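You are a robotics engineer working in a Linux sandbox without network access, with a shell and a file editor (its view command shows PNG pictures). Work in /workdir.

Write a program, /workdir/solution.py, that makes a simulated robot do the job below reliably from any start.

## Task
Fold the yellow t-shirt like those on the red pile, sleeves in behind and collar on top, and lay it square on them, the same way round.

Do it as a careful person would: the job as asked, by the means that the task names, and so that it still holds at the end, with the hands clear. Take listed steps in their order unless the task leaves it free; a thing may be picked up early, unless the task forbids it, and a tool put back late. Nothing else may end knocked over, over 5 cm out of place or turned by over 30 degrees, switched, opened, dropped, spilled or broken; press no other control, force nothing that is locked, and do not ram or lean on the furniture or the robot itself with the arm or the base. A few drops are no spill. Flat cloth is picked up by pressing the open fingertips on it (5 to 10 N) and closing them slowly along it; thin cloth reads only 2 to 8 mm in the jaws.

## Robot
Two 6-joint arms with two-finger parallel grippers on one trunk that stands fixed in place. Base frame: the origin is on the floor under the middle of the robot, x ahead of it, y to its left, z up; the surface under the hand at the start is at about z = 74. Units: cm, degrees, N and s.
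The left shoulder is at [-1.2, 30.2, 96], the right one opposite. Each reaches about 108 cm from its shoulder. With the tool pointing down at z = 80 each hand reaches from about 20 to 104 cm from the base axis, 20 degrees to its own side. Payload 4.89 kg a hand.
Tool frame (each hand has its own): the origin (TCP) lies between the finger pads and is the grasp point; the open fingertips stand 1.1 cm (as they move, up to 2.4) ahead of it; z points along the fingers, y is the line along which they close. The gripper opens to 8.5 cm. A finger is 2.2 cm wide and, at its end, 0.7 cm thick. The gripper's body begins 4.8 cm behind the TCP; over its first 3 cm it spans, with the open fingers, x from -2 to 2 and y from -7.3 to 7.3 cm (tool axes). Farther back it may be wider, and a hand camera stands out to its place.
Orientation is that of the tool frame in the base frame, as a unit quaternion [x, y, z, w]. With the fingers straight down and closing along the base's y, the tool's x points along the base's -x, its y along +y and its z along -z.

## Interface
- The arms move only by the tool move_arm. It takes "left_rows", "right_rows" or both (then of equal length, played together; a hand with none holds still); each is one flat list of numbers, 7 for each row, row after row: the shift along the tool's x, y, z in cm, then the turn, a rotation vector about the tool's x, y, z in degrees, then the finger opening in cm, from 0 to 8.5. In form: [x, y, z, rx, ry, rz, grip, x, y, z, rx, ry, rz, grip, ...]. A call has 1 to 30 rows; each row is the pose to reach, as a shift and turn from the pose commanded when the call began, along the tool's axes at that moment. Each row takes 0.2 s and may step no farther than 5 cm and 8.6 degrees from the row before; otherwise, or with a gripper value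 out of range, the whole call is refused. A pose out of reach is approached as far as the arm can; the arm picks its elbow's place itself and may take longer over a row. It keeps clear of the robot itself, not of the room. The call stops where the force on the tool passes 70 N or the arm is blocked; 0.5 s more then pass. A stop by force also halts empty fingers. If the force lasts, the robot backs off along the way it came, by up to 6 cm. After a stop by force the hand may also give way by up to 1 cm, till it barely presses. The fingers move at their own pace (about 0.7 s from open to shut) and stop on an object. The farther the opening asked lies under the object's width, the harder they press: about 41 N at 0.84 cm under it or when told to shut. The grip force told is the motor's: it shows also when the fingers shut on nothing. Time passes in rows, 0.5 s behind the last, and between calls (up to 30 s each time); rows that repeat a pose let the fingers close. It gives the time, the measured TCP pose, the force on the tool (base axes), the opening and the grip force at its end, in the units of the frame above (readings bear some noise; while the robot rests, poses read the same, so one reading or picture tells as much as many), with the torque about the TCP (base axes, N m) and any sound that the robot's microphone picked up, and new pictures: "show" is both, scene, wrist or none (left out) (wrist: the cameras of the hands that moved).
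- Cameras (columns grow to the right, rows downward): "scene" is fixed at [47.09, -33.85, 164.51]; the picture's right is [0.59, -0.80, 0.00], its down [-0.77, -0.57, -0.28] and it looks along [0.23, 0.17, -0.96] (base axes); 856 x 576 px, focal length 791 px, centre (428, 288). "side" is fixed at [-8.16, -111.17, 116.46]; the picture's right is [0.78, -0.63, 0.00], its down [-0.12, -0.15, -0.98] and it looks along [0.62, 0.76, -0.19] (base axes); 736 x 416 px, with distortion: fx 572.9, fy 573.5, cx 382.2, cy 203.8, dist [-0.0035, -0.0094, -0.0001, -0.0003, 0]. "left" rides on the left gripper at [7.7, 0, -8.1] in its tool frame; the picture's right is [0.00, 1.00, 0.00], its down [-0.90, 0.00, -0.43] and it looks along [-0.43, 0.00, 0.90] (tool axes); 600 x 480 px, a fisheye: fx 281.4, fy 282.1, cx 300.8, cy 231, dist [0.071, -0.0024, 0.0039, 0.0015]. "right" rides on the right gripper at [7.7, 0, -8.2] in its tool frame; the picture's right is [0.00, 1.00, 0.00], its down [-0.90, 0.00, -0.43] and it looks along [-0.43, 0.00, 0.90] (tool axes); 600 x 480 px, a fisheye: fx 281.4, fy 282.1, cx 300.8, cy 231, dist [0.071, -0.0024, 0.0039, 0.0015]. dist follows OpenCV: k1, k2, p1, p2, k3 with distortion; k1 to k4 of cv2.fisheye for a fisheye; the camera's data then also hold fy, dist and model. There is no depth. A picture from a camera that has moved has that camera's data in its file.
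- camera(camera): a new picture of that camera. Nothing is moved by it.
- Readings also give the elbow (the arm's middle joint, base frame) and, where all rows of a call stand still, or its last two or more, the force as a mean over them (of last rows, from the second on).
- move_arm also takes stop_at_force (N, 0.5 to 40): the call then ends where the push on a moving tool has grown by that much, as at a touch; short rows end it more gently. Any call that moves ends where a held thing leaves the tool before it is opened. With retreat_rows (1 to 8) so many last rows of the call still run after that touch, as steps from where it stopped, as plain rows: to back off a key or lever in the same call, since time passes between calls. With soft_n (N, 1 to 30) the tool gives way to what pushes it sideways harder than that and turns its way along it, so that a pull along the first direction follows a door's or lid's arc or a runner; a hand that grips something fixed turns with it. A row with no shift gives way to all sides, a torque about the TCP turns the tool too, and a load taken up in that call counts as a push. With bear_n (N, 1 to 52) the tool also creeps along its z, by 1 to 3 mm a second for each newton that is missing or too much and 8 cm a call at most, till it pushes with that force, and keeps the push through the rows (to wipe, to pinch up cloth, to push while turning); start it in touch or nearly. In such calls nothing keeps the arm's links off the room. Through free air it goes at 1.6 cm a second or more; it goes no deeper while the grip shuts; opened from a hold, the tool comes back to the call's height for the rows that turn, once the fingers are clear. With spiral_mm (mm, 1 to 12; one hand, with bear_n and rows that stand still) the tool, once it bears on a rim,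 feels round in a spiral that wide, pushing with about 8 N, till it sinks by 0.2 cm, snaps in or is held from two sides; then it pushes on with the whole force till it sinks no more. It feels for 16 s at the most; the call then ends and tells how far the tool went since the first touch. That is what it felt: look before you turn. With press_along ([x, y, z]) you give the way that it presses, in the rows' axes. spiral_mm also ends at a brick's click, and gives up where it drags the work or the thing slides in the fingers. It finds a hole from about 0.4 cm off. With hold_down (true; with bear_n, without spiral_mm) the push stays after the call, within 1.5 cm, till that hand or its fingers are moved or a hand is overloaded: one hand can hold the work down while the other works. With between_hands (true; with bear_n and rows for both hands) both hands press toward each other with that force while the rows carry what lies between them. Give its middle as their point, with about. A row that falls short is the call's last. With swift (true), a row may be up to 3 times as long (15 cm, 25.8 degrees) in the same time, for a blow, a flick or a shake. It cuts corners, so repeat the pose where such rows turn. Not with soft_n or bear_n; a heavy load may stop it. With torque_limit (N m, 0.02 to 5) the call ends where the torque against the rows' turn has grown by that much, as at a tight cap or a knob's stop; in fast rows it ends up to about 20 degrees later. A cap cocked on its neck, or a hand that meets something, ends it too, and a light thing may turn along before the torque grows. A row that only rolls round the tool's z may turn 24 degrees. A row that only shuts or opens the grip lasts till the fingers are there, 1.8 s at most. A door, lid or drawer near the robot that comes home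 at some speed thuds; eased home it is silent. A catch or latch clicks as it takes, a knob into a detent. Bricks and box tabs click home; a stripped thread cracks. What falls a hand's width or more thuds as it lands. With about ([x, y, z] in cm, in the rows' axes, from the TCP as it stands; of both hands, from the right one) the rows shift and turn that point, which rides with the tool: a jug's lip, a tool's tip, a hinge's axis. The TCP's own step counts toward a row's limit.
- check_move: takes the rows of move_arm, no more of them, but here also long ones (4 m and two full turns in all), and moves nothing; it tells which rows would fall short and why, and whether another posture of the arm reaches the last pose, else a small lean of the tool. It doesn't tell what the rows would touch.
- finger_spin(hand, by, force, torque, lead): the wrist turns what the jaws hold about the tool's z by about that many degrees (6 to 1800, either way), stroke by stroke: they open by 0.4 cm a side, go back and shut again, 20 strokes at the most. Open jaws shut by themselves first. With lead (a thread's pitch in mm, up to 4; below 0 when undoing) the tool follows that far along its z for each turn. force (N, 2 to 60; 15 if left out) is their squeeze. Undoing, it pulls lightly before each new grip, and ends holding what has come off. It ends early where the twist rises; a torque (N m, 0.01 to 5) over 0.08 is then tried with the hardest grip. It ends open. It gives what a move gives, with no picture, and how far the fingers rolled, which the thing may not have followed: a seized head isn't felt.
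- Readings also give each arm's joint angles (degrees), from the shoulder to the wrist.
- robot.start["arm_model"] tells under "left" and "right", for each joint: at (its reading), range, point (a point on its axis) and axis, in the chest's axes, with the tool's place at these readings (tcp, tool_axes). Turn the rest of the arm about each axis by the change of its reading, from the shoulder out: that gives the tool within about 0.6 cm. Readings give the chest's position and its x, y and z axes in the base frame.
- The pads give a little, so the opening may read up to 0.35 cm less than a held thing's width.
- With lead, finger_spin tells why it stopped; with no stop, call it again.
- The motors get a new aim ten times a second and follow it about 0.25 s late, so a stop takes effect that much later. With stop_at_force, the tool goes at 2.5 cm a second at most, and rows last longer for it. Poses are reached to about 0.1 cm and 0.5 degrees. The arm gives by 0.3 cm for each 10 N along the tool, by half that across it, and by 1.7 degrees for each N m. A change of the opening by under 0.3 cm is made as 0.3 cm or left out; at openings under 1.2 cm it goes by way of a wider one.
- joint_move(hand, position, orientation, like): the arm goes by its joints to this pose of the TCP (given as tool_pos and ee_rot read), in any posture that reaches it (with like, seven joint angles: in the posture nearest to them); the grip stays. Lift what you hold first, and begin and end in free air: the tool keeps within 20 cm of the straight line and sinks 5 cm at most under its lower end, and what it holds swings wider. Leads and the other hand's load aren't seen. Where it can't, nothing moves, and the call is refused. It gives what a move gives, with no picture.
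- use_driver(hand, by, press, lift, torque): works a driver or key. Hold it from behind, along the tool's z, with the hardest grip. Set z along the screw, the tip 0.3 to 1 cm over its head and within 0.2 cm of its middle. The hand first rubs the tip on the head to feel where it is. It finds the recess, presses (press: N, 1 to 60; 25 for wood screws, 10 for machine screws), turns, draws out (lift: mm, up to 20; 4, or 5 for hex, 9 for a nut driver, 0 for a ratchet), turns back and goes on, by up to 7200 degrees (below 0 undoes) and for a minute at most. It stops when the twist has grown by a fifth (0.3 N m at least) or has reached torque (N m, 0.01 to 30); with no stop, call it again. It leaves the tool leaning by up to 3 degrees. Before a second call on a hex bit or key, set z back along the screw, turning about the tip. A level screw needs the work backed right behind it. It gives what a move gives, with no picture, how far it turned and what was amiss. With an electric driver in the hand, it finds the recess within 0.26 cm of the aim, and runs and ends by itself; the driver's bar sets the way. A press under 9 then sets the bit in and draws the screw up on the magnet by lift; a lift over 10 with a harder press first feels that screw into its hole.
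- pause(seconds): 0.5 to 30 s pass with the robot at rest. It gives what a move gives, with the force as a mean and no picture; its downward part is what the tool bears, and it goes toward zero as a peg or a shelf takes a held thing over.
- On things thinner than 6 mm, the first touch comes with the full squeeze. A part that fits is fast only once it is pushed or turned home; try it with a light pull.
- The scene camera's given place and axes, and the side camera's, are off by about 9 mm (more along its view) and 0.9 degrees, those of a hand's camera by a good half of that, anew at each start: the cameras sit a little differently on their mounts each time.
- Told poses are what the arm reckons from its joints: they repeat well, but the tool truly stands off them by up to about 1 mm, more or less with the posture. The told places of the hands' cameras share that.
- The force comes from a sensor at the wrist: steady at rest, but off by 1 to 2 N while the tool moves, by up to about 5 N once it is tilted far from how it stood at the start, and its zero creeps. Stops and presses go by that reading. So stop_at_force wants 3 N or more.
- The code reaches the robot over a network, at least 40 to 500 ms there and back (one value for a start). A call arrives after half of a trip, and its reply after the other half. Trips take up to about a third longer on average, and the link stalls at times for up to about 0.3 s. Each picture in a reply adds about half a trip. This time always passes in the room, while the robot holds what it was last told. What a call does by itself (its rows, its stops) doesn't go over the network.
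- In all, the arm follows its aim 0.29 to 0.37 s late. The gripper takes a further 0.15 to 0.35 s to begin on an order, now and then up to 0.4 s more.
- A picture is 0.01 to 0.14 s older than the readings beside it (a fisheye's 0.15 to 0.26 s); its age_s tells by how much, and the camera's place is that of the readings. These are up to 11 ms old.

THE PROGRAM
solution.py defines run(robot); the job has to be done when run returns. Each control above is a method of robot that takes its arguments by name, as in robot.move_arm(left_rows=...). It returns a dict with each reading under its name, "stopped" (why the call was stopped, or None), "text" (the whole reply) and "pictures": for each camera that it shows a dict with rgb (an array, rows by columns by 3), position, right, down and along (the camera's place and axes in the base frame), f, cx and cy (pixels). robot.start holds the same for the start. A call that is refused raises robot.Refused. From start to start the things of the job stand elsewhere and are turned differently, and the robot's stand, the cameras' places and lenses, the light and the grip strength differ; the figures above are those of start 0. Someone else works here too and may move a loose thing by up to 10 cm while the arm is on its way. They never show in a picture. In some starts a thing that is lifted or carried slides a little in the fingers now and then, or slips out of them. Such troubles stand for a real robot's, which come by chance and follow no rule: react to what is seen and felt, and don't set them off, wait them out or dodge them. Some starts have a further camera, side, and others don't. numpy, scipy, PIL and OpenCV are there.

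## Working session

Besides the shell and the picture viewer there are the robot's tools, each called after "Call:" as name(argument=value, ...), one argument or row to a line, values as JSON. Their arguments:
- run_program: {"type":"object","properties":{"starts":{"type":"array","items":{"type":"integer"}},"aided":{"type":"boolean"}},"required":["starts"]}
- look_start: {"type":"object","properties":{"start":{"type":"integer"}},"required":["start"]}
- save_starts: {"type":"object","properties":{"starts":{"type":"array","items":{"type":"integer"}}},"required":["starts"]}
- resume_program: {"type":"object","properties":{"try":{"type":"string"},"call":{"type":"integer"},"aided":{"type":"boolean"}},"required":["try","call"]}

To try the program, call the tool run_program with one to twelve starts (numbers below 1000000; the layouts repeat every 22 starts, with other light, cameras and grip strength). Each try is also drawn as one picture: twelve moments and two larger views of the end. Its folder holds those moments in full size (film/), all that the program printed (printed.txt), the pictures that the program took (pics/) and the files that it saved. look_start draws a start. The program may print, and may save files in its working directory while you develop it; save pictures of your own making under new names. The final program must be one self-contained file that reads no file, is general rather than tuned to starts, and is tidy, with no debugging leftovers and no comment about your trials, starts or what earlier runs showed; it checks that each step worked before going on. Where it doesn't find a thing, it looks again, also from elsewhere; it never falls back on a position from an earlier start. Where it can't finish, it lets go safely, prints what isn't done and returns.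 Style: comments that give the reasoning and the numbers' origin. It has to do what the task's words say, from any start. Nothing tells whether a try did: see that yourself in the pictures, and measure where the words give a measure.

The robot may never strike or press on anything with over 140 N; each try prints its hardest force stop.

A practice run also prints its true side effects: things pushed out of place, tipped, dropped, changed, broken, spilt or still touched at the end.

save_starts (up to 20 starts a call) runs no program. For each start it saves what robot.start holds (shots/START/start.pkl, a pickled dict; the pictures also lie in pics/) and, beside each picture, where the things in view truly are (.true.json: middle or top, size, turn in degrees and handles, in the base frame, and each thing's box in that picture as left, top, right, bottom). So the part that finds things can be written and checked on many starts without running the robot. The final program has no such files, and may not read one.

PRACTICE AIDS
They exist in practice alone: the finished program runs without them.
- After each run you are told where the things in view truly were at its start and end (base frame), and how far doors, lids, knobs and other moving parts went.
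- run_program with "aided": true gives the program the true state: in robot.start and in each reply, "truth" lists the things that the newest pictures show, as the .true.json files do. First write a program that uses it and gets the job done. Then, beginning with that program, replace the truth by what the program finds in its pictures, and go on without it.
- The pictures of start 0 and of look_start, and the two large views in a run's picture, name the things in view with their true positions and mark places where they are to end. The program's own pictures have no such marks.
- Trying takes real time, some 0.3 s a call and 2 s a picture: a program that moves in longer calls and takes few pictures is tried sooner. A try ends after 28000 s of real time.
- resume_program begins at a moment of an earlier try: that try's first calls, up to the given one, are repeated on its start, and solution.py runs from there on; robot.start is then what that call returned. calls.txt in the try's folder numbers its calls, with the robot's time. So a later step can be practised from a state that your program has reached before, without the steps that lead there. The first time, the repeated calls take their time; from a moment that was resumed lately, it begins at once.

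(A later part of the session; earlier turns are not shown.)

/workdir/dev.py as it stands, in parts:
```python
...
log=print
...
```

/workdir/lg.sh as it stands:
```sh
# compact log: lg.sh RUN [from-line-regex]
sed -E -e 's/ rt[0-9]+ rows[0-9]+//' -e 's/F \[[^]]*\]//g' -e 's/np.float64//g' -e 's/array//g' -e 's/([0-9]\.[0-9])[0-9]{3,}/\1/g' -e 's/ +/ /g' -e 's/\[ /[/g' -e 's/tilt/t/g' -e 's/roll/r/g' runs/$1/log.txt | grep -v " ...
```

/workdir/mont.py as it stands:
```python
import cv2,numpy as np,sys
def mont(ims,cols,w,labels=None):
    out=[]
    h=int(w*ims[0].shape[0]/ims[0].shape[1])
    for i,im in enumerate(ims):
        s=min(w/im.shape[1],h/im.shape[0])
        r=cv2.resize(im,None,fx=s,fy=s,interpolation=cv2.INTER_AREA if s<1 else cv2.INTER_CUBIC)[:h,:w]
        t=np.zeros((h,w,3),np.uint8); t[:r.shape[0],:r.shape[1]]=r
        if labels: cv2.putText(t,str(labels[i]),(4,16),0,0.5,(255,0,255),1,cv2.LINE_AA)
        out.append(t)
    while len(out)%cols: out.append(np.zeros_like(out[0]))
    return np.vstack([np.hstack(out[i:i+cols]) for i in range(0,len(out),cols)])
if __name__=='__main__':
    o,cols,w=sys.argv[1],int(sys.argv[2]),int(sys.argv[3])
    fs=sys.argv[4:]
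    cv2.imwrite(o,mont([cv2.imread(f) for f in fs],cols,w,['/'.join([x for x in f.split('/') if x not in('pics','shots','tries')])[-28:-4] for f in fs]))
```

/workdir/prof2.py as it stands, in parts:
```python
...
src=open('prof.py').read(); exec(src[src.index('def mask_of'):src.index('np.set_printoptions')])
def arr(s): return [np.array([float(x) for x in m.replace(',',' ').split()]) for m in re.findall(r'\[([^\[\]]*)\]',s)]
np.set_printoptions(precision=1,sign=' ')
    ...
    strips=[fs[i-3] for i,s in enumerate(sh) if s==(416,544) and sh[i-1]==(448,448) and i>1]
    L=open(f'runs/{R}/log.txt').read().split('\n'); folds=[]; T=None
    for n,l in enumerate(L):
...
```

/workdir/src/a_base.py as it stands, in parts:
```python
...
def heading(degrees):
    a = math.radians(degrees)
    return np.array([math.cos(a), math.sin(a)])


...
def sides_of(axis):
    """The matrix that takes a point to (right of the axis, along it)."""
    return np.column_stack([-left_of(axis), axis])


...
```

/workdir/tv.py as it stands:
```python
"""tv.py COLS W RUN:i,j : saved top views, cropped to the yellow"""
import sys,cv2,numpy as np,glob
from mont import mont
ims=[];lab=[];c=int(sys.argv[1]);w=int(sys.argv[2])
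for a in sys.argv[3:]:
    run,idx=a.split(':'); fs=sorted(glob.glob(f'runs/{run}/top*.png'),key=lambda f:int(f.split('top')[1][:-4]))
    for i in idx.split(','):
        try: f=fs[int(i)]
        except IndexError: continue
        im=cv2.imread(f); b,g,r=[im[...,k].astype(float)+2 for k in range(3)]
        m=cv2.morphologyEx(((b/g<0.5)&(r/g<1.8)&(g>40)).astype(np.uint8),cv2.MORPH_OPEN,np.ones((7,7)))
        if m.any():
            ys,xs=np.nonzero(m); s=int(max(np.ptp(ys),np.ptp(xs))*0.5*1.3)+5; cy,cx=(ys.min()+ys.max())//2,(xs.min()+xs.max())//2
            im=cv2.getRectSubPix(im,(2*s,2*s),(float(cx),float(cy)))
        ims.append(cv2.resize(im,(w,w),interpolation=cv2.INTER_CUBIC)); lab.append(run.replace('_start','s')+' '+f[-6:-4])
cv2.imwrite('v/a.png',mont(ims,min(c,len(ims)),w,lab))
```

Call:
run_program(
  starts=[119,124,129,130],
  aided=true,
)

```text
start 119: the program ran to its end; ended at 212 s after 52 calls; force stops 0; side effects: none; picture: runs/051_start119/film.png
truly, at the start (base frame, cm): yellow t-shirt middle [84.7, -37.9, 76.6], its own corners (two of the hem, then the upper outer ends) [[80.5, -33.8, 74.6], [85.8, -34.3, 74.2], [82.1, -40.1, 74.1], [98.1, -32.0, 74.7]], the middle of its top edge [89.8, -40.1, 74.2], 20% lying open
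truly, at the end (base frame, cm): yellow t-shirt middle [48.4, -70.8, 80.2], its own corners (two of the hem, then the upper outer ends) [[59.4, -76.0, 78.3], [52.9, -79.7, 80.6], [50.3, -69.6, 79.8], [47.2, -69.1, 80.1]], the middle of its top edge [54.3, -80.2, 79.7], 23% lying open; folded red t-shirt middle [48.8, -71.3, 77.1], turned -149.0 degrees; folded red t-shirt middle [48.4, -72.8, 75.0], turned -151.0 degrees
final [-0.4 -0.6 -0.5  1.5] -1.0 1.1 {'its size': 1.1, 'its edges': 1.5, 'its place': 1.3, 'a part that sticks out': 0.9, 'its corners': 3.3, 'creases': 1.9, 'a hidden front': 6.3, 'its collar': 0.5}
The yellow shirt lies folded on the pile.

start 124: the program ran to its end; ended at 213 s after 51 calls; force stops 0; side effects: none; picture: runs/051_start124/film.png
truly, at the start (base frame, cm): yellow t-shirt middle [79.8, -39.4, 76.6], its own corners (two of the hem, then the upper outer ends) [[74.2, -37.4, 74.6], [79.3, -35.7, 74.2], [78.3, -42.5, 74.1], [89.5, -28.5, 74.7]], the middle of its top edge [85.3, -39.3, 74.2], 20% lying open; folded red t-shirt middle [64.1, -69.4, 77.1], turned -115.0 degrees; folded red t-shirt middle [65.1, -70.3, 75.0], turned -117.0 degrees
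truly, at the end (base frame, cm): yellow t-shirt middle [63.3, -69.6, 80.1], its own corners (two of the hem, then the upper outer ends) [[73.8, -72.8, 78.9], [72.3, -77.1, 78.9], [63.7, -72.2, 80.6], [68.8, -66.0, 80.2]], the middle of its top edge [73.3, -73.8, 79.6], 22% lying open; folded red t-shirt middle [64.1, -69.4, 77.1], turned -115.0 degrees; folded red t-shirt middle [65.1, -70.3, 75.0], turned -117.0 degrees; checked napkin middle [79.7, -99.1, 75.5], its own corners [[80.5, -94.4, 74.1], [89.0, -95.2, 74.1], [89.6, -106.0, 74.1], [66.2, -98.8, 74.1]], 33% lying open
final [-1.8 -0.4 -0.7  1.2] -2.2 0.6 {'its size': 2.2, 'its edges': 1.8, 'its place': 1.8, 'a part that sticks out': 1.2, 'its corners': 3.0, 'creases': 0.5, 'a hidden front': 10.9, 'its collar': 1.5}
The yellow shirt lies folded on the pile.

start 129: the program ran to its end; ended at 256 s after 65 calls; force stops 0; side effects: none; picture: runs/051_start129/film.png
truly, at the start (base frame, cm): yellow t-shirt middle [89.0, -34.2, 76.6], its own corners (two of the hem, then the upper outer ends) [[84.4, -30.4, 74.6], [89.8, -30.6, 74.2], [86.5, -36.6, 74.1], [101.8, -27.3, 74.7]], the middle of its top edge [94.2, -36.0, 74.2], 20% lying open; folded red t-shirt middle [57.7, -75.5, 77.1], turned -122.0 degrees; folded red t-shirt middle [58.8, -76.4, 75.0], turned -125.0 degrees
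truly, at the end (base frame, cm): yellow t-shirt middle [58.1, -76.6, 80.4], its own corners (two of the hem, then the upper outer ends) [[69.2, -74.8, 79.1], [63.9, -83.3, 79.6], [58.6, -75.3, 79.7], [67.0, -76.3, 84.3]], the middle of its top edge [69.0, -82.6, 80.3], 23% lying open; folded red t-shirt middle [57.7, -75.5, 77.1], turned -122.0 degrees; folded red t-shirt middle [58.8, -76.4, 75.0], turned -125.0 degrees; checked napkin middle [79.7, -99.1, 75.5], its own corners [[80.5, -94.4, 74.1], [89.0, -95.2, 74.1], [89.6, -106.0, 74.1], [66.2, -98.8, 74.1]], 33% lying open
final [-2.  -1.4 -1.5  2. ] -3.0 1.2 {'its size': 3.0, 'its edges': 2.0, 'its place': 2.5, 'a part that sticks out': 1.8, 'its corners': 3.2, 'creases': 44.2, 'a hidden front': 36.0, 'its collar': 4.5}
Not done: the yellow shirt doesn't lie neatly folded on the pile, as the shirt is on the pile, but not neat, for its size and a part that sticks out and creases and a hidden front and its collar

start 130: the program ran to its end; ended at 238 s after 56 calls; force stops 0; side effects: none; picture: runs/051_start130/film.png
truly, at the start (base frame, cm): yellow t-shirt middle [82.3, -35.9, 76.6], its own corners (two of the hem, then the upper outer ends) [[76.3, -35.1, 74.6], [81.0, -32.4, 74.2], [81.4, -39.3, 74.1], [89.4, -23.2, 74.7]], the middle of its top edge [87.6, -34.6, 74.2], 21% lying open; folded red t-shirt middle [57.8, -72.6, 77.1], turned -103.0 degrees; folded red t-shirt middle [58.6, -73.5, 75.0], turned -106.0 degrees
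truly, at the end (base frame, cm): yellow t-shirt middle [56.7, -73.4, 80.0], its own corners (two of the hem, then the upper outer ends) [[68.2, -70.0, 78.4], [64.3, -81.9, 79.1], [59.5, -72.2, 80.9], [56.5, -76.0, 80.4]], the middle of its top edge [67.5, -76.8, 78.3], 25% lying open; folded red t-shirt middle [57.8, -72.6, 77.1], turned -103.0 degrees; folded red t-shirt middle [58.6, -73.5, 75.0], turned -106.0 degrees; checked napkin middle [76.2, -95.6, 75.5], its own corners [[76.9, -90.8, 74.1], [85.4, -91.6, 74.1], [86.1, -102.5, 74.1], [62.6, -95.3, 74.1]], 33% lying open
final [-1.   0.9 -0.5  0.4] 0.4 0.4 {'its size': 0.4, 'its edges': 1.0, 'its place': 3.0, 'a part that sticks out': 1.8, 'its corners': 4.4, 'creases': 25.8, 'a hidden front': 17.5, 'its collar': 0.8}
Not done: the yellow shirt doesn't lie neatly folded on the pile, as the shirt is on the pile, but not neat, for a part that sticks out and its corners and creases
```

```bash
cd /workdir; R="051_start119 051_start124 051_start129 051_start130"; python3 prof.py $R | cut -c1-200; python3 prof2.py $R | cut -c1-200; for r in $R; do sh lg.sh $r | grep -E '^(layout|packet|TROUBLE|shift)'; done; python3 tv.py 4 400 $(for i in -6 -3 -1; do for r in $R; do echo $r:$i; done; done)
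```

```text
== 051_start119
    {left:[44.1,6.4],[-0.,1.],right:[50.8,41.7],[-0.,1.]}{left:6.0,right:11.1}{left:0.0,right:-0.4}8.0
    {left:[21.,6.4],[0.,1.],right:[12.9,38.6],[-0.2,1.]}{left:6.7,right:10.9}{left:0.0,right:1.0}0.0
  strip [19.8 21.1 21.3 20.9 20.3 19.7 17.7 16.9] L [ 9.8 10.4 10.7 10.6 10.3  9.8  8.8  9.5] R [10.  10.7 10.7 10.3 10.   9.9  8.9  7.4]
  final [17.3 18.5 19.2 20.3 21.2] ext [21.2 25. ] fill 0.80
== 051_start124
    {left:[46.,4.8],[-0.,1.],right:[52.7,38.7],[-1.,-0.]}{left:6.0,right:10.8}{left:0.0,right:0.9}4.0
    {left:[17.7,4.9],[-0.2,1.],right:[9.2,38.5],[-0.6,0.8]}{left:7.1,right:10.5}{left:0.0,right:1.0}0.0
  strip [18.8 18.3 18.6 18.4 18.4 18.4 17.6 17. ] L [8.6 8.4 9.  9.2 9.4 9.5 8.7 8.1] R [10.2 10.   9.6  9.2  9.   9.   9.   8.9]
  final [15.9 17.6 18.1 18.9 19.8] ext [19.9 25.1] fill 0.81
== 051_start129
    {left:[45.,3.4],[0.,1.],right:[49.6,42.3],[0.,1.]}{left:6.0,right:8.3}{left:0.0,right:-3.0}8.0
    {left:[22.1,4.1],[0.,1.],right:[13.4,38.1],[-0.1,1.]}{left:5.2,right:12.7}{left:0.0,right:1.0}0.0
  strip [20.7 21.3 22.2 22.8 23.  23.4 21.6 17.6] L [11.4 11.4 11.4 11.3 11.3 11.5 10.7 10.1] R [ 9.4  9.9 10.8 11.5 11.7 11.9 10.9  7.6]
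  final [17.3 19.7 19.7 16.4 14.2] ext [20.9 25.8] fill 0.72
== 051_start130
    {left:[40.4,2.5],[0.,1.],right:[51.4,34.],[0.,1.]}{left:6.0,right:13.4}{left:0.0,right:1.0}8.0
    {left:[20.,3.2],[0.1,1.],right:[9.8,37.2],[-0.1,1.]}{left:3.1,right:12.4}{left:0.0,right:1.0}0.0
  strip [21.1 22.1 22.1 22.  21.8 21.7 20.8 18.6] L [10.1 10.9 10.9 11.  11.1 11.1 10.4  8.7] R [11.  11.2 11.2 11.1 10.8 10.6 10.4  9.9]
  final [20.9 21.5 23.2 21.7 17.3] ext [22.9 25.1] fill 0.78
051 119 R true [ 21.   35.9] cuff [ 22.   36.9] > [  0.4  36.5] hem [ 14.8   1.7] > [ 4.6  1.8] edge [  9.2   9.9  10.2  10.3  10.6  10.6  10. ]
051 119 L true [ 23.3  33.9] cuff [ 23.3  33.5] > [  1.6  34.5] hem [ 14.5   1.5] > [ 1.1  1.5] edge [ 10.8  11.2  11.1  10.3   9.2   7.    6.8]
051 124 R true [ 23.9  36.8] cuff [ 21.7  35.6] > [  2.1  36.5] hem [ 14.8   1.7] > [ 4.9  1.8] edge [ 10.9  10.5   9.7   9.1   8.9   8.5   8.1]
051 124 L true [ 24.1  35.3] cuff [ 23.9  35.6] > [  2.8  36.5] hem [ 15.4   2. ] > [ 1.1  2. ] edge [ 7.9  8.2  8.9  9.3  9.5  9.1  8.9]
051 129 R true [ 14.5  40. ] cuff [ 19.1  40.6] > [  2.5  37.9] hem [ 14.8   1.7] > [ 3.9  2. ] edge [  8.5   9.6  10.6  11.4  11.7  11.    8.4]
051 129 L true [ 25.5  35.6] cuff [ 25.1  35.6] > [-0.4 36.5] hem [ 14.9   2. ] > [ 4.5  1.9] edge [ 12.3  12.3  12.   11.8  11.7  10.4   9.5]
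051 130 R true [ 25.5  33.8] cuff [ 24.3  33.6] > [-2.1 35.1] hem [ 14.7   1.7] > [ 3.4  2.2] edge [ 9.4  9.6  9.5  9.   8.9  8.6  8. ]
051 130 L true [ 25.   35.6] cuff [ 25.   35.4] > [  0.   36.3] hem [ 13.1   1.9] > [ 6.7  1.9] edge [ 12.4  12.5  12.4  12.7  12.8  12.2  10.8]
layout [45. -9.7] 117.4 3.7 {-1: (28.0), 1: (28.4)} {-1: (10.3), 1: (11.2)} False 336.92
shift [2. -0.7 0. ]
layout [29.3 4.5] 90.7 0.7 {-1: (0.7), 1: (1.4)} {-1: (25.0), 1: (23.7)} False 1670.76
layout [35.5 4.6] 88.7 {-1: (0.4)} {-1: (24.7)} {'left': (10.9), 'right': (10.1)} {'left': (9.0), 'right': (10.4)}
packet [35.8 5.9] 93.4 20.8 21.5 0.3 edge -0.2 5.0 16.4
layout [18.5 -11.2] 63.4 3.8 {-1: (28.0), 1: (28.9)} {-1: (12.0), 1: (11.4)} False 349.0
shift [3.5 -1.2 0. ]
layout [31.2 3. ] 90.3 0.8 {-1: (1.3), 1: (0.5)} {-1: (26.2), 1: (24.9)} False 1715.72
layout [33.1 2.9] 90.0 {-1: (0.5)} {-1: (25.3)} {'left': (9.4), 'right': (8.2)} {'left': (9.0), 'right': (10.4)}
packet [33.6 6.5] 87.1 18.0 20.9 0.5 edge 0.2 4.6 16.2
layout [-3.9 0.9] 44.2 6.0 {-1: (29.2), 1: (29.2)} {-1: (10.2), 1: (13.3)} False 342.76
shift [3.5 -1.2 0. ]
layout [30.2 1.8] 89.6 0.5 {-1: (1.0), 1: (0.4)} {-1: (26.6), 1: (20.5)} False 1639.28
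layout [36.9 1.5] 87.5 {-1: (0.4)} {-1: (26.4)} {'left': (8.9), 'right': (10.2)} {'left': (9.0), 'right': (10.4)}
packet [36.2 7.1] 90.8 21.2 21.3 1.0 edge 0.5 4.5 16.7
layout [21. -10.1] 74.3 3.5 {-1: (27.6), 1: (29.0)} {-1: (12.6), 1: (10.8)} False 350.64
shift [0.5 -0.2 0. ]
layout [27.5 2.9] 89.4 0.6 {-1: (1.4), 1: (2.7)} {-1: (26.2), 1: (25.0)} False 1609.28
shift [0.5 -0.2 0. ]
layout [25.6 1.5] 87.3 0.8 {-1: (0.6), 1: (1.8)} {-1: (25.3), 1: (25.7)} False 1626.12
layout [33. 0.6] 87.1 {-1: (0.6)} {-1: (26.3)} {'left': (8.6), 'right': (10.0)} {'left': (9.0), 'right': (10.4)}
packet [32.5 6.4] 85.0 21.6 22.0 0.5 edge -0.4 4.5 17.4
```

View /workdir/v/a.png

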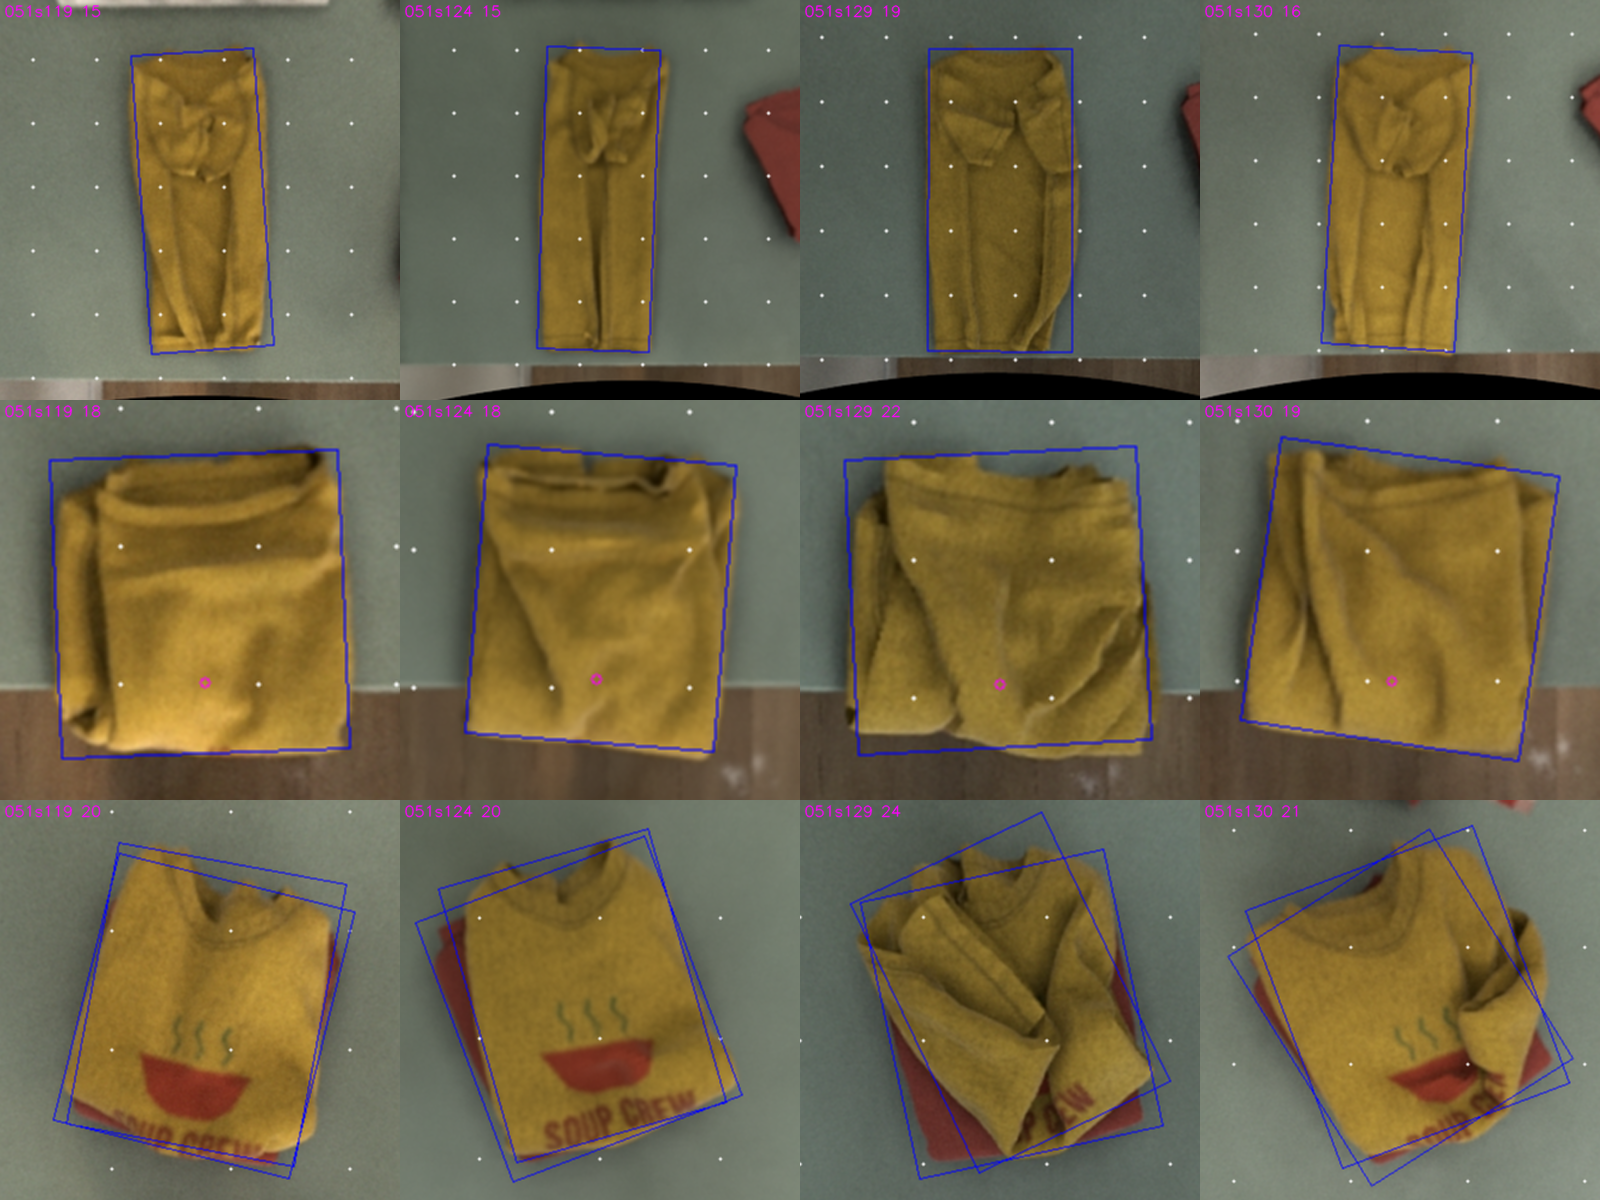

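```bash
cd /workdir && cat > prof3.py <<'E'
"""true cuff / hem corner and neck: before the fold, at the arc's end, after the release (fixed frame of that fold's layout)"""
from dev import *
import sys,re
def arr(s): return [np.array([float(x) for x in m.replace(',',' ').split()]) for m in re.findall(r'\[([^\[\]]*)\]',s)]
np.set_printoptions(precision=1,sign=' ')
for R in sys.argv[1:]:
    L=open(f'runs/{R}/log.txt').read().split('\n'); T=None; k=0
    for n,l in enumerate(L):
        if l.startswith('   truth'): T=arr(l)
        if l.startswith('layout'): lay=(arr(l)[0],heading(float(l.split(']')[1].split()[0]))); T0=T
        if l.startswith('fold'):
            side=1 if float(l.split()[-1])>0 else -1
            to=lambda p:np.r_[(p[:2]-lay[0])@sides_of(lay[1])*(side,1),p[2]]
            Ts=[arr(x) for x in L[n:] if x.startswith('   truth')][:3]; t=arr(next(x for x in L[n:] if re.match(r't\d',x)))
            if not Ts: continue
            c=max((2,3),key=lambda i:to(T0[i])[0]); h=max((0,1),key=lambda i:to(T0[i])[0])
            print(R[:3]+R[9:].rjust(4),'R' if side>0 else 'L','hand',to(t[2])[:2],'cuff',*[to(x[c]) for x in Ts[:2]],'| hand',to(t[0])[:2],'hem',*[to(x[h])[:2] for x in Ts[:2]],'| neck',to(T0[4])[:2],*[to(x[4])[:2] for x in Ts[:2]])
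E
python3 prof3.py 042_start49 042_start50 042_start67 042_start70 049_start104 049_start106 050_start119 050_start124 050_start129 050_start130 051_start119 051_start124 051_start129 051_start130 | sort -k3,3 -s | cut -c1-220; cat pv.py hv.py
```

```text
042  49 L hand [-3.1 35.6] cuff [-3.1 35.7  0.7] [-6.3 35.4  1.5] | hand [ 2.5  2.6] hem [ 1.6  0.2] [ 0.4  0.7] | neck [  0.2  46.7] [  0.4  46.6] [-0.5 46.7]
042  50 L hand [-3.7 34.5] cuff [-3.6 35.2  1.6] [-4.8 35.5  1.1] | hand [ 2.9  1.3] hem [ 3.2 -0.7] [ 2.2 -0.7] | neck [  0.9  46.2] [  0.9  46.3] [  0.9  46.2]
042  67 L hand [-3.7 34.6] cuff [-3.7 34.2  0.5] [-4.9 34.2  1. ] | hand [ 3.5  1.6] hem [ 3.5  0. ] [ 1.6 -0. ] | neck [  0.   46.6] [  0.6  46.6] [  0.8  46.7]
042  70 L hand [-1.9 34.8] cuff [-1.9 34.3  2.8] [-4.8 32.4  2. ] | hand [ 5.2  1.8] hem [ 5.1  0.7] [ 4.9  0.8] | neck [-0.  46.3] [  1.2  46.1] [  1.2  46.2]
049 104 L hand [-0.9 33.9] cuff [-0.8 35.1  1. ] [-3.7 34.7  2.9] | hand [ 4.1  1.2] hem [ 4.1  0.7] [ 1.9  0. ] | neck [-0.2 46.3] [  0.   46.3] [  0.2  46.1]
049 106 L hand [-1.3 34.4] cuff [-1.4 36.2  1.3] [-3.4 36.6  1.7] | hand [ 4.3  1.3] hem [ 4.2 -0.1] [ 2.5  0.6] | neck [-0.3 46.2] [-0.1 46.2] [-0.6 46.2]
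050 119 L hand [-1.2 34.9] cuff [-1.  35.3  0.9] [-2.5 35.5  1.9] | hand [ 2.3  2. ] hem [ 2.4  0.5] [ 1.1  0.7] | neck [-0.1 46.7] [  0.8  46.6] [  0.7  46.6]
050 119 L hand [-1.7 35.2] cuff [-1.8 36.7  1.3] [-3.6 37.5  1.9] | hand [ 9.5  2.1] hem [ 9.2  0.7] [ 9.2  1. ] | neck [  0.4  46.1] [  0.8  46. ] [  0.8  46. ]
050 124 L hand [-1.6 33.5] cuff [-1.2 34.7  0.7] [-2.7 34.1  1.7] | hand [ 3.2  1.2] hem [ 3.  -0.2] [ 3.2 -0.3] | neck [-0.6 46.9] [  0.2  46.5] [-0.3 46.4]
050 124 L hand [  4.   34.7] cuff [  2.8  32.7   0.5] [  2.   32.6   0.5] | hand [ 6.2  1.9] hem [ 7.2  1.2] [ 6.4  2.1] | neck [  0.3  46.6] [  0.7  46.5] [  0.7  46.5]
050 124 L hand [  4.4  34.8] cuff [  3.7  32.9   3.3] [  0.9  32.3   4.4] | hand [ 5.6  2. ] hem [ 5.3  1.7] [ 4.9  1.8] | neck [  0.1  46.7] [  1.4  46.3] [  0.6  46.3]
050 129 L hand [-0.6 34.4] cuff [-0.5 34.8  1. ] [-3.2 34.8  1.8] | hand [ 2.   1.5] hem [ 2.1  0. ] [ 1.5  0.6] | neck [-0.3 46.6] [  0.5  46.4] [  0.7  46.4]
050 129 L hand [-3.  34.8] cuff [-1.4 34.8  1.4] [-3.3 34.3  2.7] | hand [ 4.   2.1] hem [ 4.2  0.3] [ 2.1  0.2] | neck [  1.1  45.8] [  2.1  45.5] [  2.5  45.4]
050 129 L hand [  1.9  35.3] cuff [  1.9  35.8   3.7] [-2.1 34.   3. ] | hand [ 6.5  2.2] hem [ 6.4  1.3] [ 4.8  1.7] | neck [  1.1  46.6] [  1.5  46.5] [  1.   46.4]
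050 130 L hand [-1.3 33.8] cuff [-1.3 33.9  0.5] [-1.5 33.8  1.4] | hand [ 3.6  1.1] hem [ 3.5 -0.7] [ 2.3 -0.4] | neck [-0.6 46.3] [-0.1 46.1] [  0.3  46. ]
051 119 L hand [  1.6  34.5] cuff [  1.8  35.3   1.6] [-1.2 35.7  2.4] | hand [ 1.1  1.5] hem [ 1.2  0.2] [-1.  0.] | neck [-0.3 46.8] [  0.1  46.6] [  0.1  46.6]
051 124 L hand [  2.8  36.5] cuff [  2.7  36.5   0.5] [  0.5  37.5   2.3] | hand [ 1.1  2. ] hem [ 1.   0.8] [ 0.9  0.9] | neck [-0.4 46.6] [-0.8 46.6] [-2.7 46.7]
051 129 L hand [-0.4 36.5] cuff [  0.3  36.    0.3] [  0.4  36.3   1.1] | hand [ 4.5  1.9] hem [ 4.6  0.4] [ 3.1  0.4] | neck [-0.3 46.7] [  0.5  46.4] [  0.5  46.4]
051 130 L hand [  0.   36.3] cuff [  0.7  36.3   0.5] [  0.4  36.5   1. ] | hand [ 6.7  1.9] hem [ 6.7  1.1] [ 6.8  1.3] | neck [-0.4 46.1] [  0.2  46. ] [  0.2  46. ]
042  49 R hand [  4.8  33.7] cuff [  5.5  34.7   0.4] [  4.3  34.6   2. ] | hand [ 11.2   1.6] hem [11.2 -0.1] [11.9 -0.1] | neck [-0.1 46.6] [  8.3  46.3] [  8.5  46.3]
042  50 R hand [  4.3  34.5] cuff [  5.2  34.6   0.3] [  3.7  34.6   1.7] | hand [ 11.1   1.7] hem [11.1 -0.5] [ 9.9 -0.2] | neck [-0.1 46.3] [  7.4  45.7] [  6.2  45.7]
042  67 R hand [  4.7  34.3] cuff [  5.8  35.1   0.9] [  4.1  34.9   2.3] | hand [ 11.3   1.6] hem [ 11.2   0.1] [10.7 -0.1] | neck [  0.   46.6] [  7.1  46. ] [  7.1  46. ]
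042  70 R hand [  5.1  34.7] cuff [  5.2  33.6   0.5] [  1.4  34.2   2. ] | hand [ 11.4   1.7] hem [11.4 -0.3] [ 10.4   0.2] | neck [  0.6  46.3] [  8.1  45.8] [  8.2  45.8]
049 104 R hand [  3.4  34.6] cuff [  3.3  35.1   0.6] [  2.9  34.9   0.9] | hand [ 11.3   1.5] hem [ 12.    0.1] [12.1 -0.2] | neck [  0.1  46.3] [  7.6  46.3] [  7.8  46.4]
049 106 R hand [  3.4  34.6] cuff [  3.4  35.3   0.5] [  2.7  35.    1.2] | hand [ 11.2   1.6] hem [11.2 -0.1] [11.5 -0.3] | neck [  0.4  46. ] [  7.9  45.4] [  8.1  45.4]
050 119 R hand [  4.8  34.6] cuff [  4.9  33.4   0.5] [  2.   34.    2.3] | hand [ 11.2   1.7] hem [ 11.2   1. ] [ 11.7   0.7] | neck [-0.2 46.2] [  7.7  46.3] [  7.7  46.3]
050 119 R hand [  3.8  33.2] cuff [  3.9  34.7   0.9] [  2.7  34.9   1.7] | hand [ 11.2   1.8] hem [11.3 -0.2] [10.7 -0.3] | neck [  0.7  45.7] [  7.2  44.9] [  7.5  45. ]
050 124 R hand [  5.5  34.7] cuff [ 10.1  36.4   2.4] [ 10.6  36.8   2.1] | hand [ 7.6  1.7] hem [ 7.7  0.3] [ 6.7  0.8] | neck [  0.7  46.5] [  4.5  46.5] [  5.1  46.6]
050 124 R hand [  7.2  34.7] cuff [  9.7  35.4   1. ] [  8.2  35.3   1.9] | hand [ 10.9   1.7] hem [13.8 -0.2] [13.8 -0.6] | neck [  1.2  46.6] [  8.2  46.1] [  8.7  46.1]
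050 124 R hand [  6.1  34.6] cuff [  6.3  33.7   1.1] [  3.8  33.4   2. ] | hand [ 9.6  1.6] hem [ 9.  -1.3] [ 9.9 -1.3] | neck [  1.3  46.6] [  6.7  45.8] [  6.8  45.9]
050 129 R hand [  6.1  34.7] cuff [  6.1  34.6   0.5] [  4.8  34.3   2.3] | hand [ 11.    1.7] hem [11.6 -0.5] [12.6 -0.5] | neck [-0.  46.2] [  7.7  46.3] [  8.   46.4]
050 129 R hand [  3.3  34.6] cuff [  3.2  35.8   1.5] [  1.4  35.4   1.2] | hand [ 11.    1.6] hem [ 11.1   0.7] [ 9.9  1. ] | neck [-0.5 45.8] [  6.7  45.1] [  6.9  45.2]
050 129 R hand [  7.8  34.6] cuff [  9.3  35.1   1.4] [  8.3  34.7   2.6] | hand [ 11.    1.6] hem [ 12.7   1.7] [ 13.1   1.8] | neck [  0.4  46.6] [  7.8  45.3] [  7.5  45.5]
050 130 R hand [  4.3  34.6] cuff [  4.3  35.4   0.7] [  1.5  35.6   1.2] | hand [ 11.3   1.7] hem [ 11.2   0.6] [ 10.3   0.4] | neck [  0.7  46.4] [  8.2  46. ] [  8.2  46. ]
051 119 R hand [  7.9  36.5] cuff [  9.   35.8   0.5] [  5.5  34.2   3.3] | hand [ 10.8   1.7] hem [ 12.6   0.4] [ 13.2   0.4] | neck [  0.2  46.6] [  8.   46.8] [  8.1  46.8]
051 124 R hand [  4.2  36.4] cuff [  7.9  37.4   1.8] [  5.9  38.3   4. ] | hand [ 6.8  1.7] hem [ 6.9 -0.3] [ 5.4  0.2] | neck [  0.2  46.2] [  2.8  46.5] [  2.6  46.5]
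051 129 R hand [ 10.6  37.6] cuff [ 15.4  38.2   1.1] [ 15.3  38.5   1.4] | hand [ 10.7   1.6] hem [10.8 -0. ] [ 9.   0.8] | neck [  0.5  46.4] [  8.2  46.4] [  8.7  46.4]
051 130 R hand [  5.5  34.6] cuff [  5.8  35.    0.4] [  3.8  35.    1.9] | hand [ 10.8   1.6] hem [10.8 -0.7] [11.5 -0.7] | neck [  1.2  46. ] [  8.   45.4] [  8.   45.5]
"""pv.py RUN N [cols]: last N pictures of any camera"""
import glob,cv2,sys
from mont import mont
r=sys.argv[1]; n=int(sys.argv[2]); c=int(sys.argv[3]) if len(sys.argv)>3 else 4
a=sorted(glob.glob(f'runs/{r}/pics/*.png'))[-n:]; ims=[]
for f in a:
    im=cv2.imread(f); h,w=im.shape[:2]
    ims.append(cv2.resize(im[:, :int(h*1.25)] if 'side' in f else im,(600,480)))
cv2.imwrite('v/a.png',mont(ims,c,1680//c,[f.split('/')[-1][:-4] for f in a]))
"""hv.py RUN.. : clamp, hover and final pictures of the right camera"""
import sys,glob,cv2
from mont import mont
rows=[[],[],[]];labs=[[],[],[]]
for r in sys.argv[1:]:
    fs=sorted(glob.glob(f'runs/{r}/pics/*_right.png'))[-3:]
    for k,f in enumerate(fs):
        im=cv2.imread(f); rows[k].append(im[:, 60:540] if k<2 else cv2.resize(im[0:280,160:440],(480,480))); labs[k].append(r.replace('_start','s')+' '+f[-13:-10])
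n=len(sys.argv)-1
cv2.imwrite('v/a.png',mont(sum(rows,[]),n,min(400,1900//n),sum(labs,[])))
```

```bash
cd /workdir && python3 hv.py 051_start119 051_start124 051_start129 051_start130; ls runs/051_start130/film; ls runs/051_start1*/pics | grep side | head
```

```text
00_0s.png
01_11s.png
02_34s.png
03_49s.png
04_63s.png
05_84s.png
06_99s.png
07_128s.png
08_149s.png
09_170s.png
10_214s.png
11_238s.png
000_side.json
000_side.png
000_side.json
000_side.png
000_side.json
000_side.png
000_side.json
000_side.png
```

View /workdir/v/a.png

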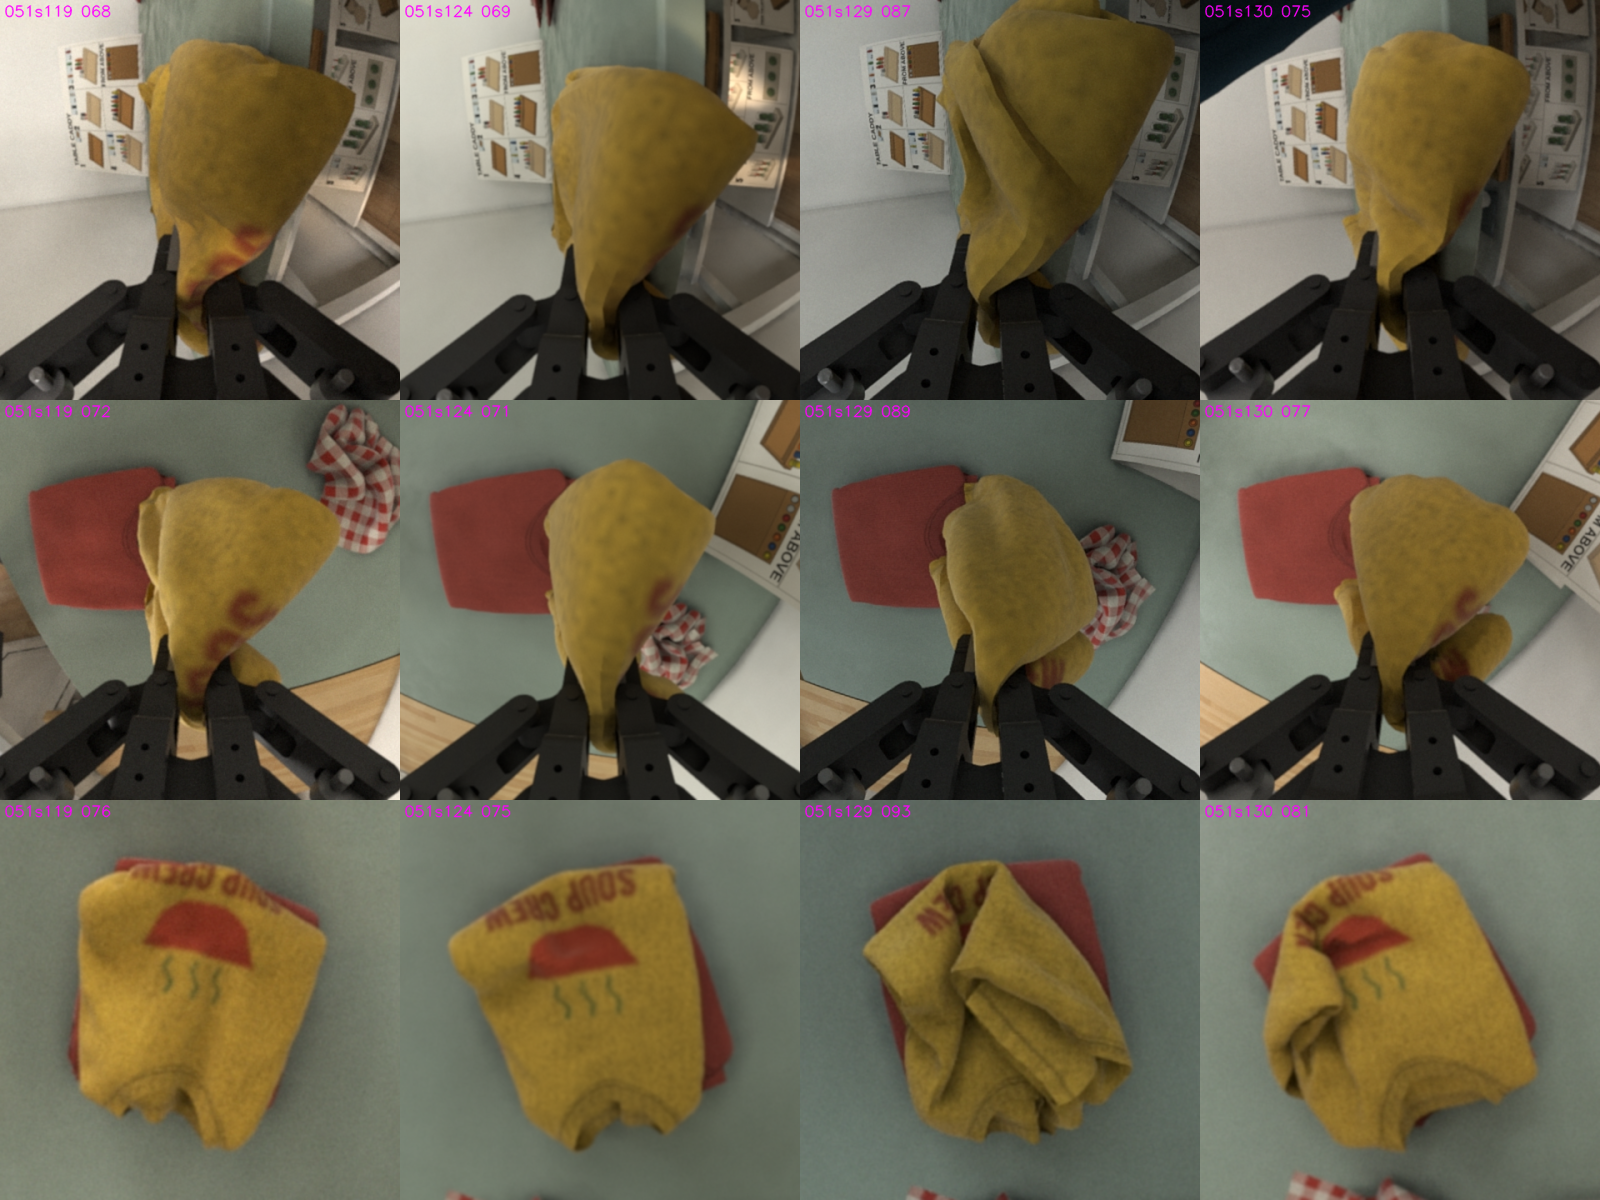

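```bash
cd /workdir && python3 idn.py 051_start129 051_start130; python3 tv.py 4 400 050_start119:11 050_start124:11 050_start129:11 050_start130:11 051_start119:11 051_start124:11 051_start129:15 051_start130:11,12,13 049_start106:-3 049_start104:-3
```

```text
== 051_start129
t39.5 layout [-3.9  0.9] 44.2 6.0 {-1: (29.2), 1: (29.2)} {-1: (10.2), 1: (13.3)} False 342.7
t66.2 trail R= hemA5 hemB16 | tip [26.7 27.2] cufC9 neck11 | len 40.8 w 0.60
t78.9 trail R= hemA6 hemB17 | tip [20.5 14.7] cufC8 neck10 | len 41.7 w 0.60
t94.2    third L= cufC5 neck16 | [('neck6', (12, 4)), ('cufD1', (17, 29))]
t123.0 trail R= cufD1 neck24 | tip [21.7 14.6] hemB1 cufC18 | len 53.0 w 0.48
t138.7    third L= hemB2 hemA29 | [('cufC10', (12, 12)), ('cufC1', (21, 15)), ('neck6', (13, 38))]
t161.0 layout [30.2  1.8] 89.6 0.5 {-1: (1.0), 1: (0.4)} {-1: (26.6), 1: (20.5)} False 1639.2
t177.8 layout [36.9  1.5] 87.5 {-1: (0.4)} {-1: (26.4)} {'left': (8.9), 'right': (10.2)} {'left': (9.0), 'right': (10.4)}
== 051_start130
t39.5 layout [ 21.  -10.1] 74.3 3.5 {-1: (27.6), 1: (29.0)} {-1: (12.6), 1: (10.8)} False 350.6
t68.1 trail R= cufD1 neck23 | tip [29.1  9. ] hemB1 cufC15 | len 53.7 w 0.35
t87.3    third L= hemB2 hemA27 | [('hemA9', (10, 14)), ('cufC1', (20, 16)), ('neck5', (12, 39))]
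t110.3 layout [27.5  2.9] 89.4 0.6 {-1: (1.4), 1: (2.7)} {-1: (26.2), 1: (25.0)} False 1609.2
t139.0 layout [25.6  1.5] 87.3 0.8 {-1: (0.6), 1: (1.8)} {-1: (25.3), 1: (25.7)} False 1626.1
t158.8 layout [33.   0.6] 87.1 {-1: (0.6)} {-1: (26.3)} {'left': (8.6), 'right': (10.0)} {'left': (9.0), 'right': (10.4)}
```

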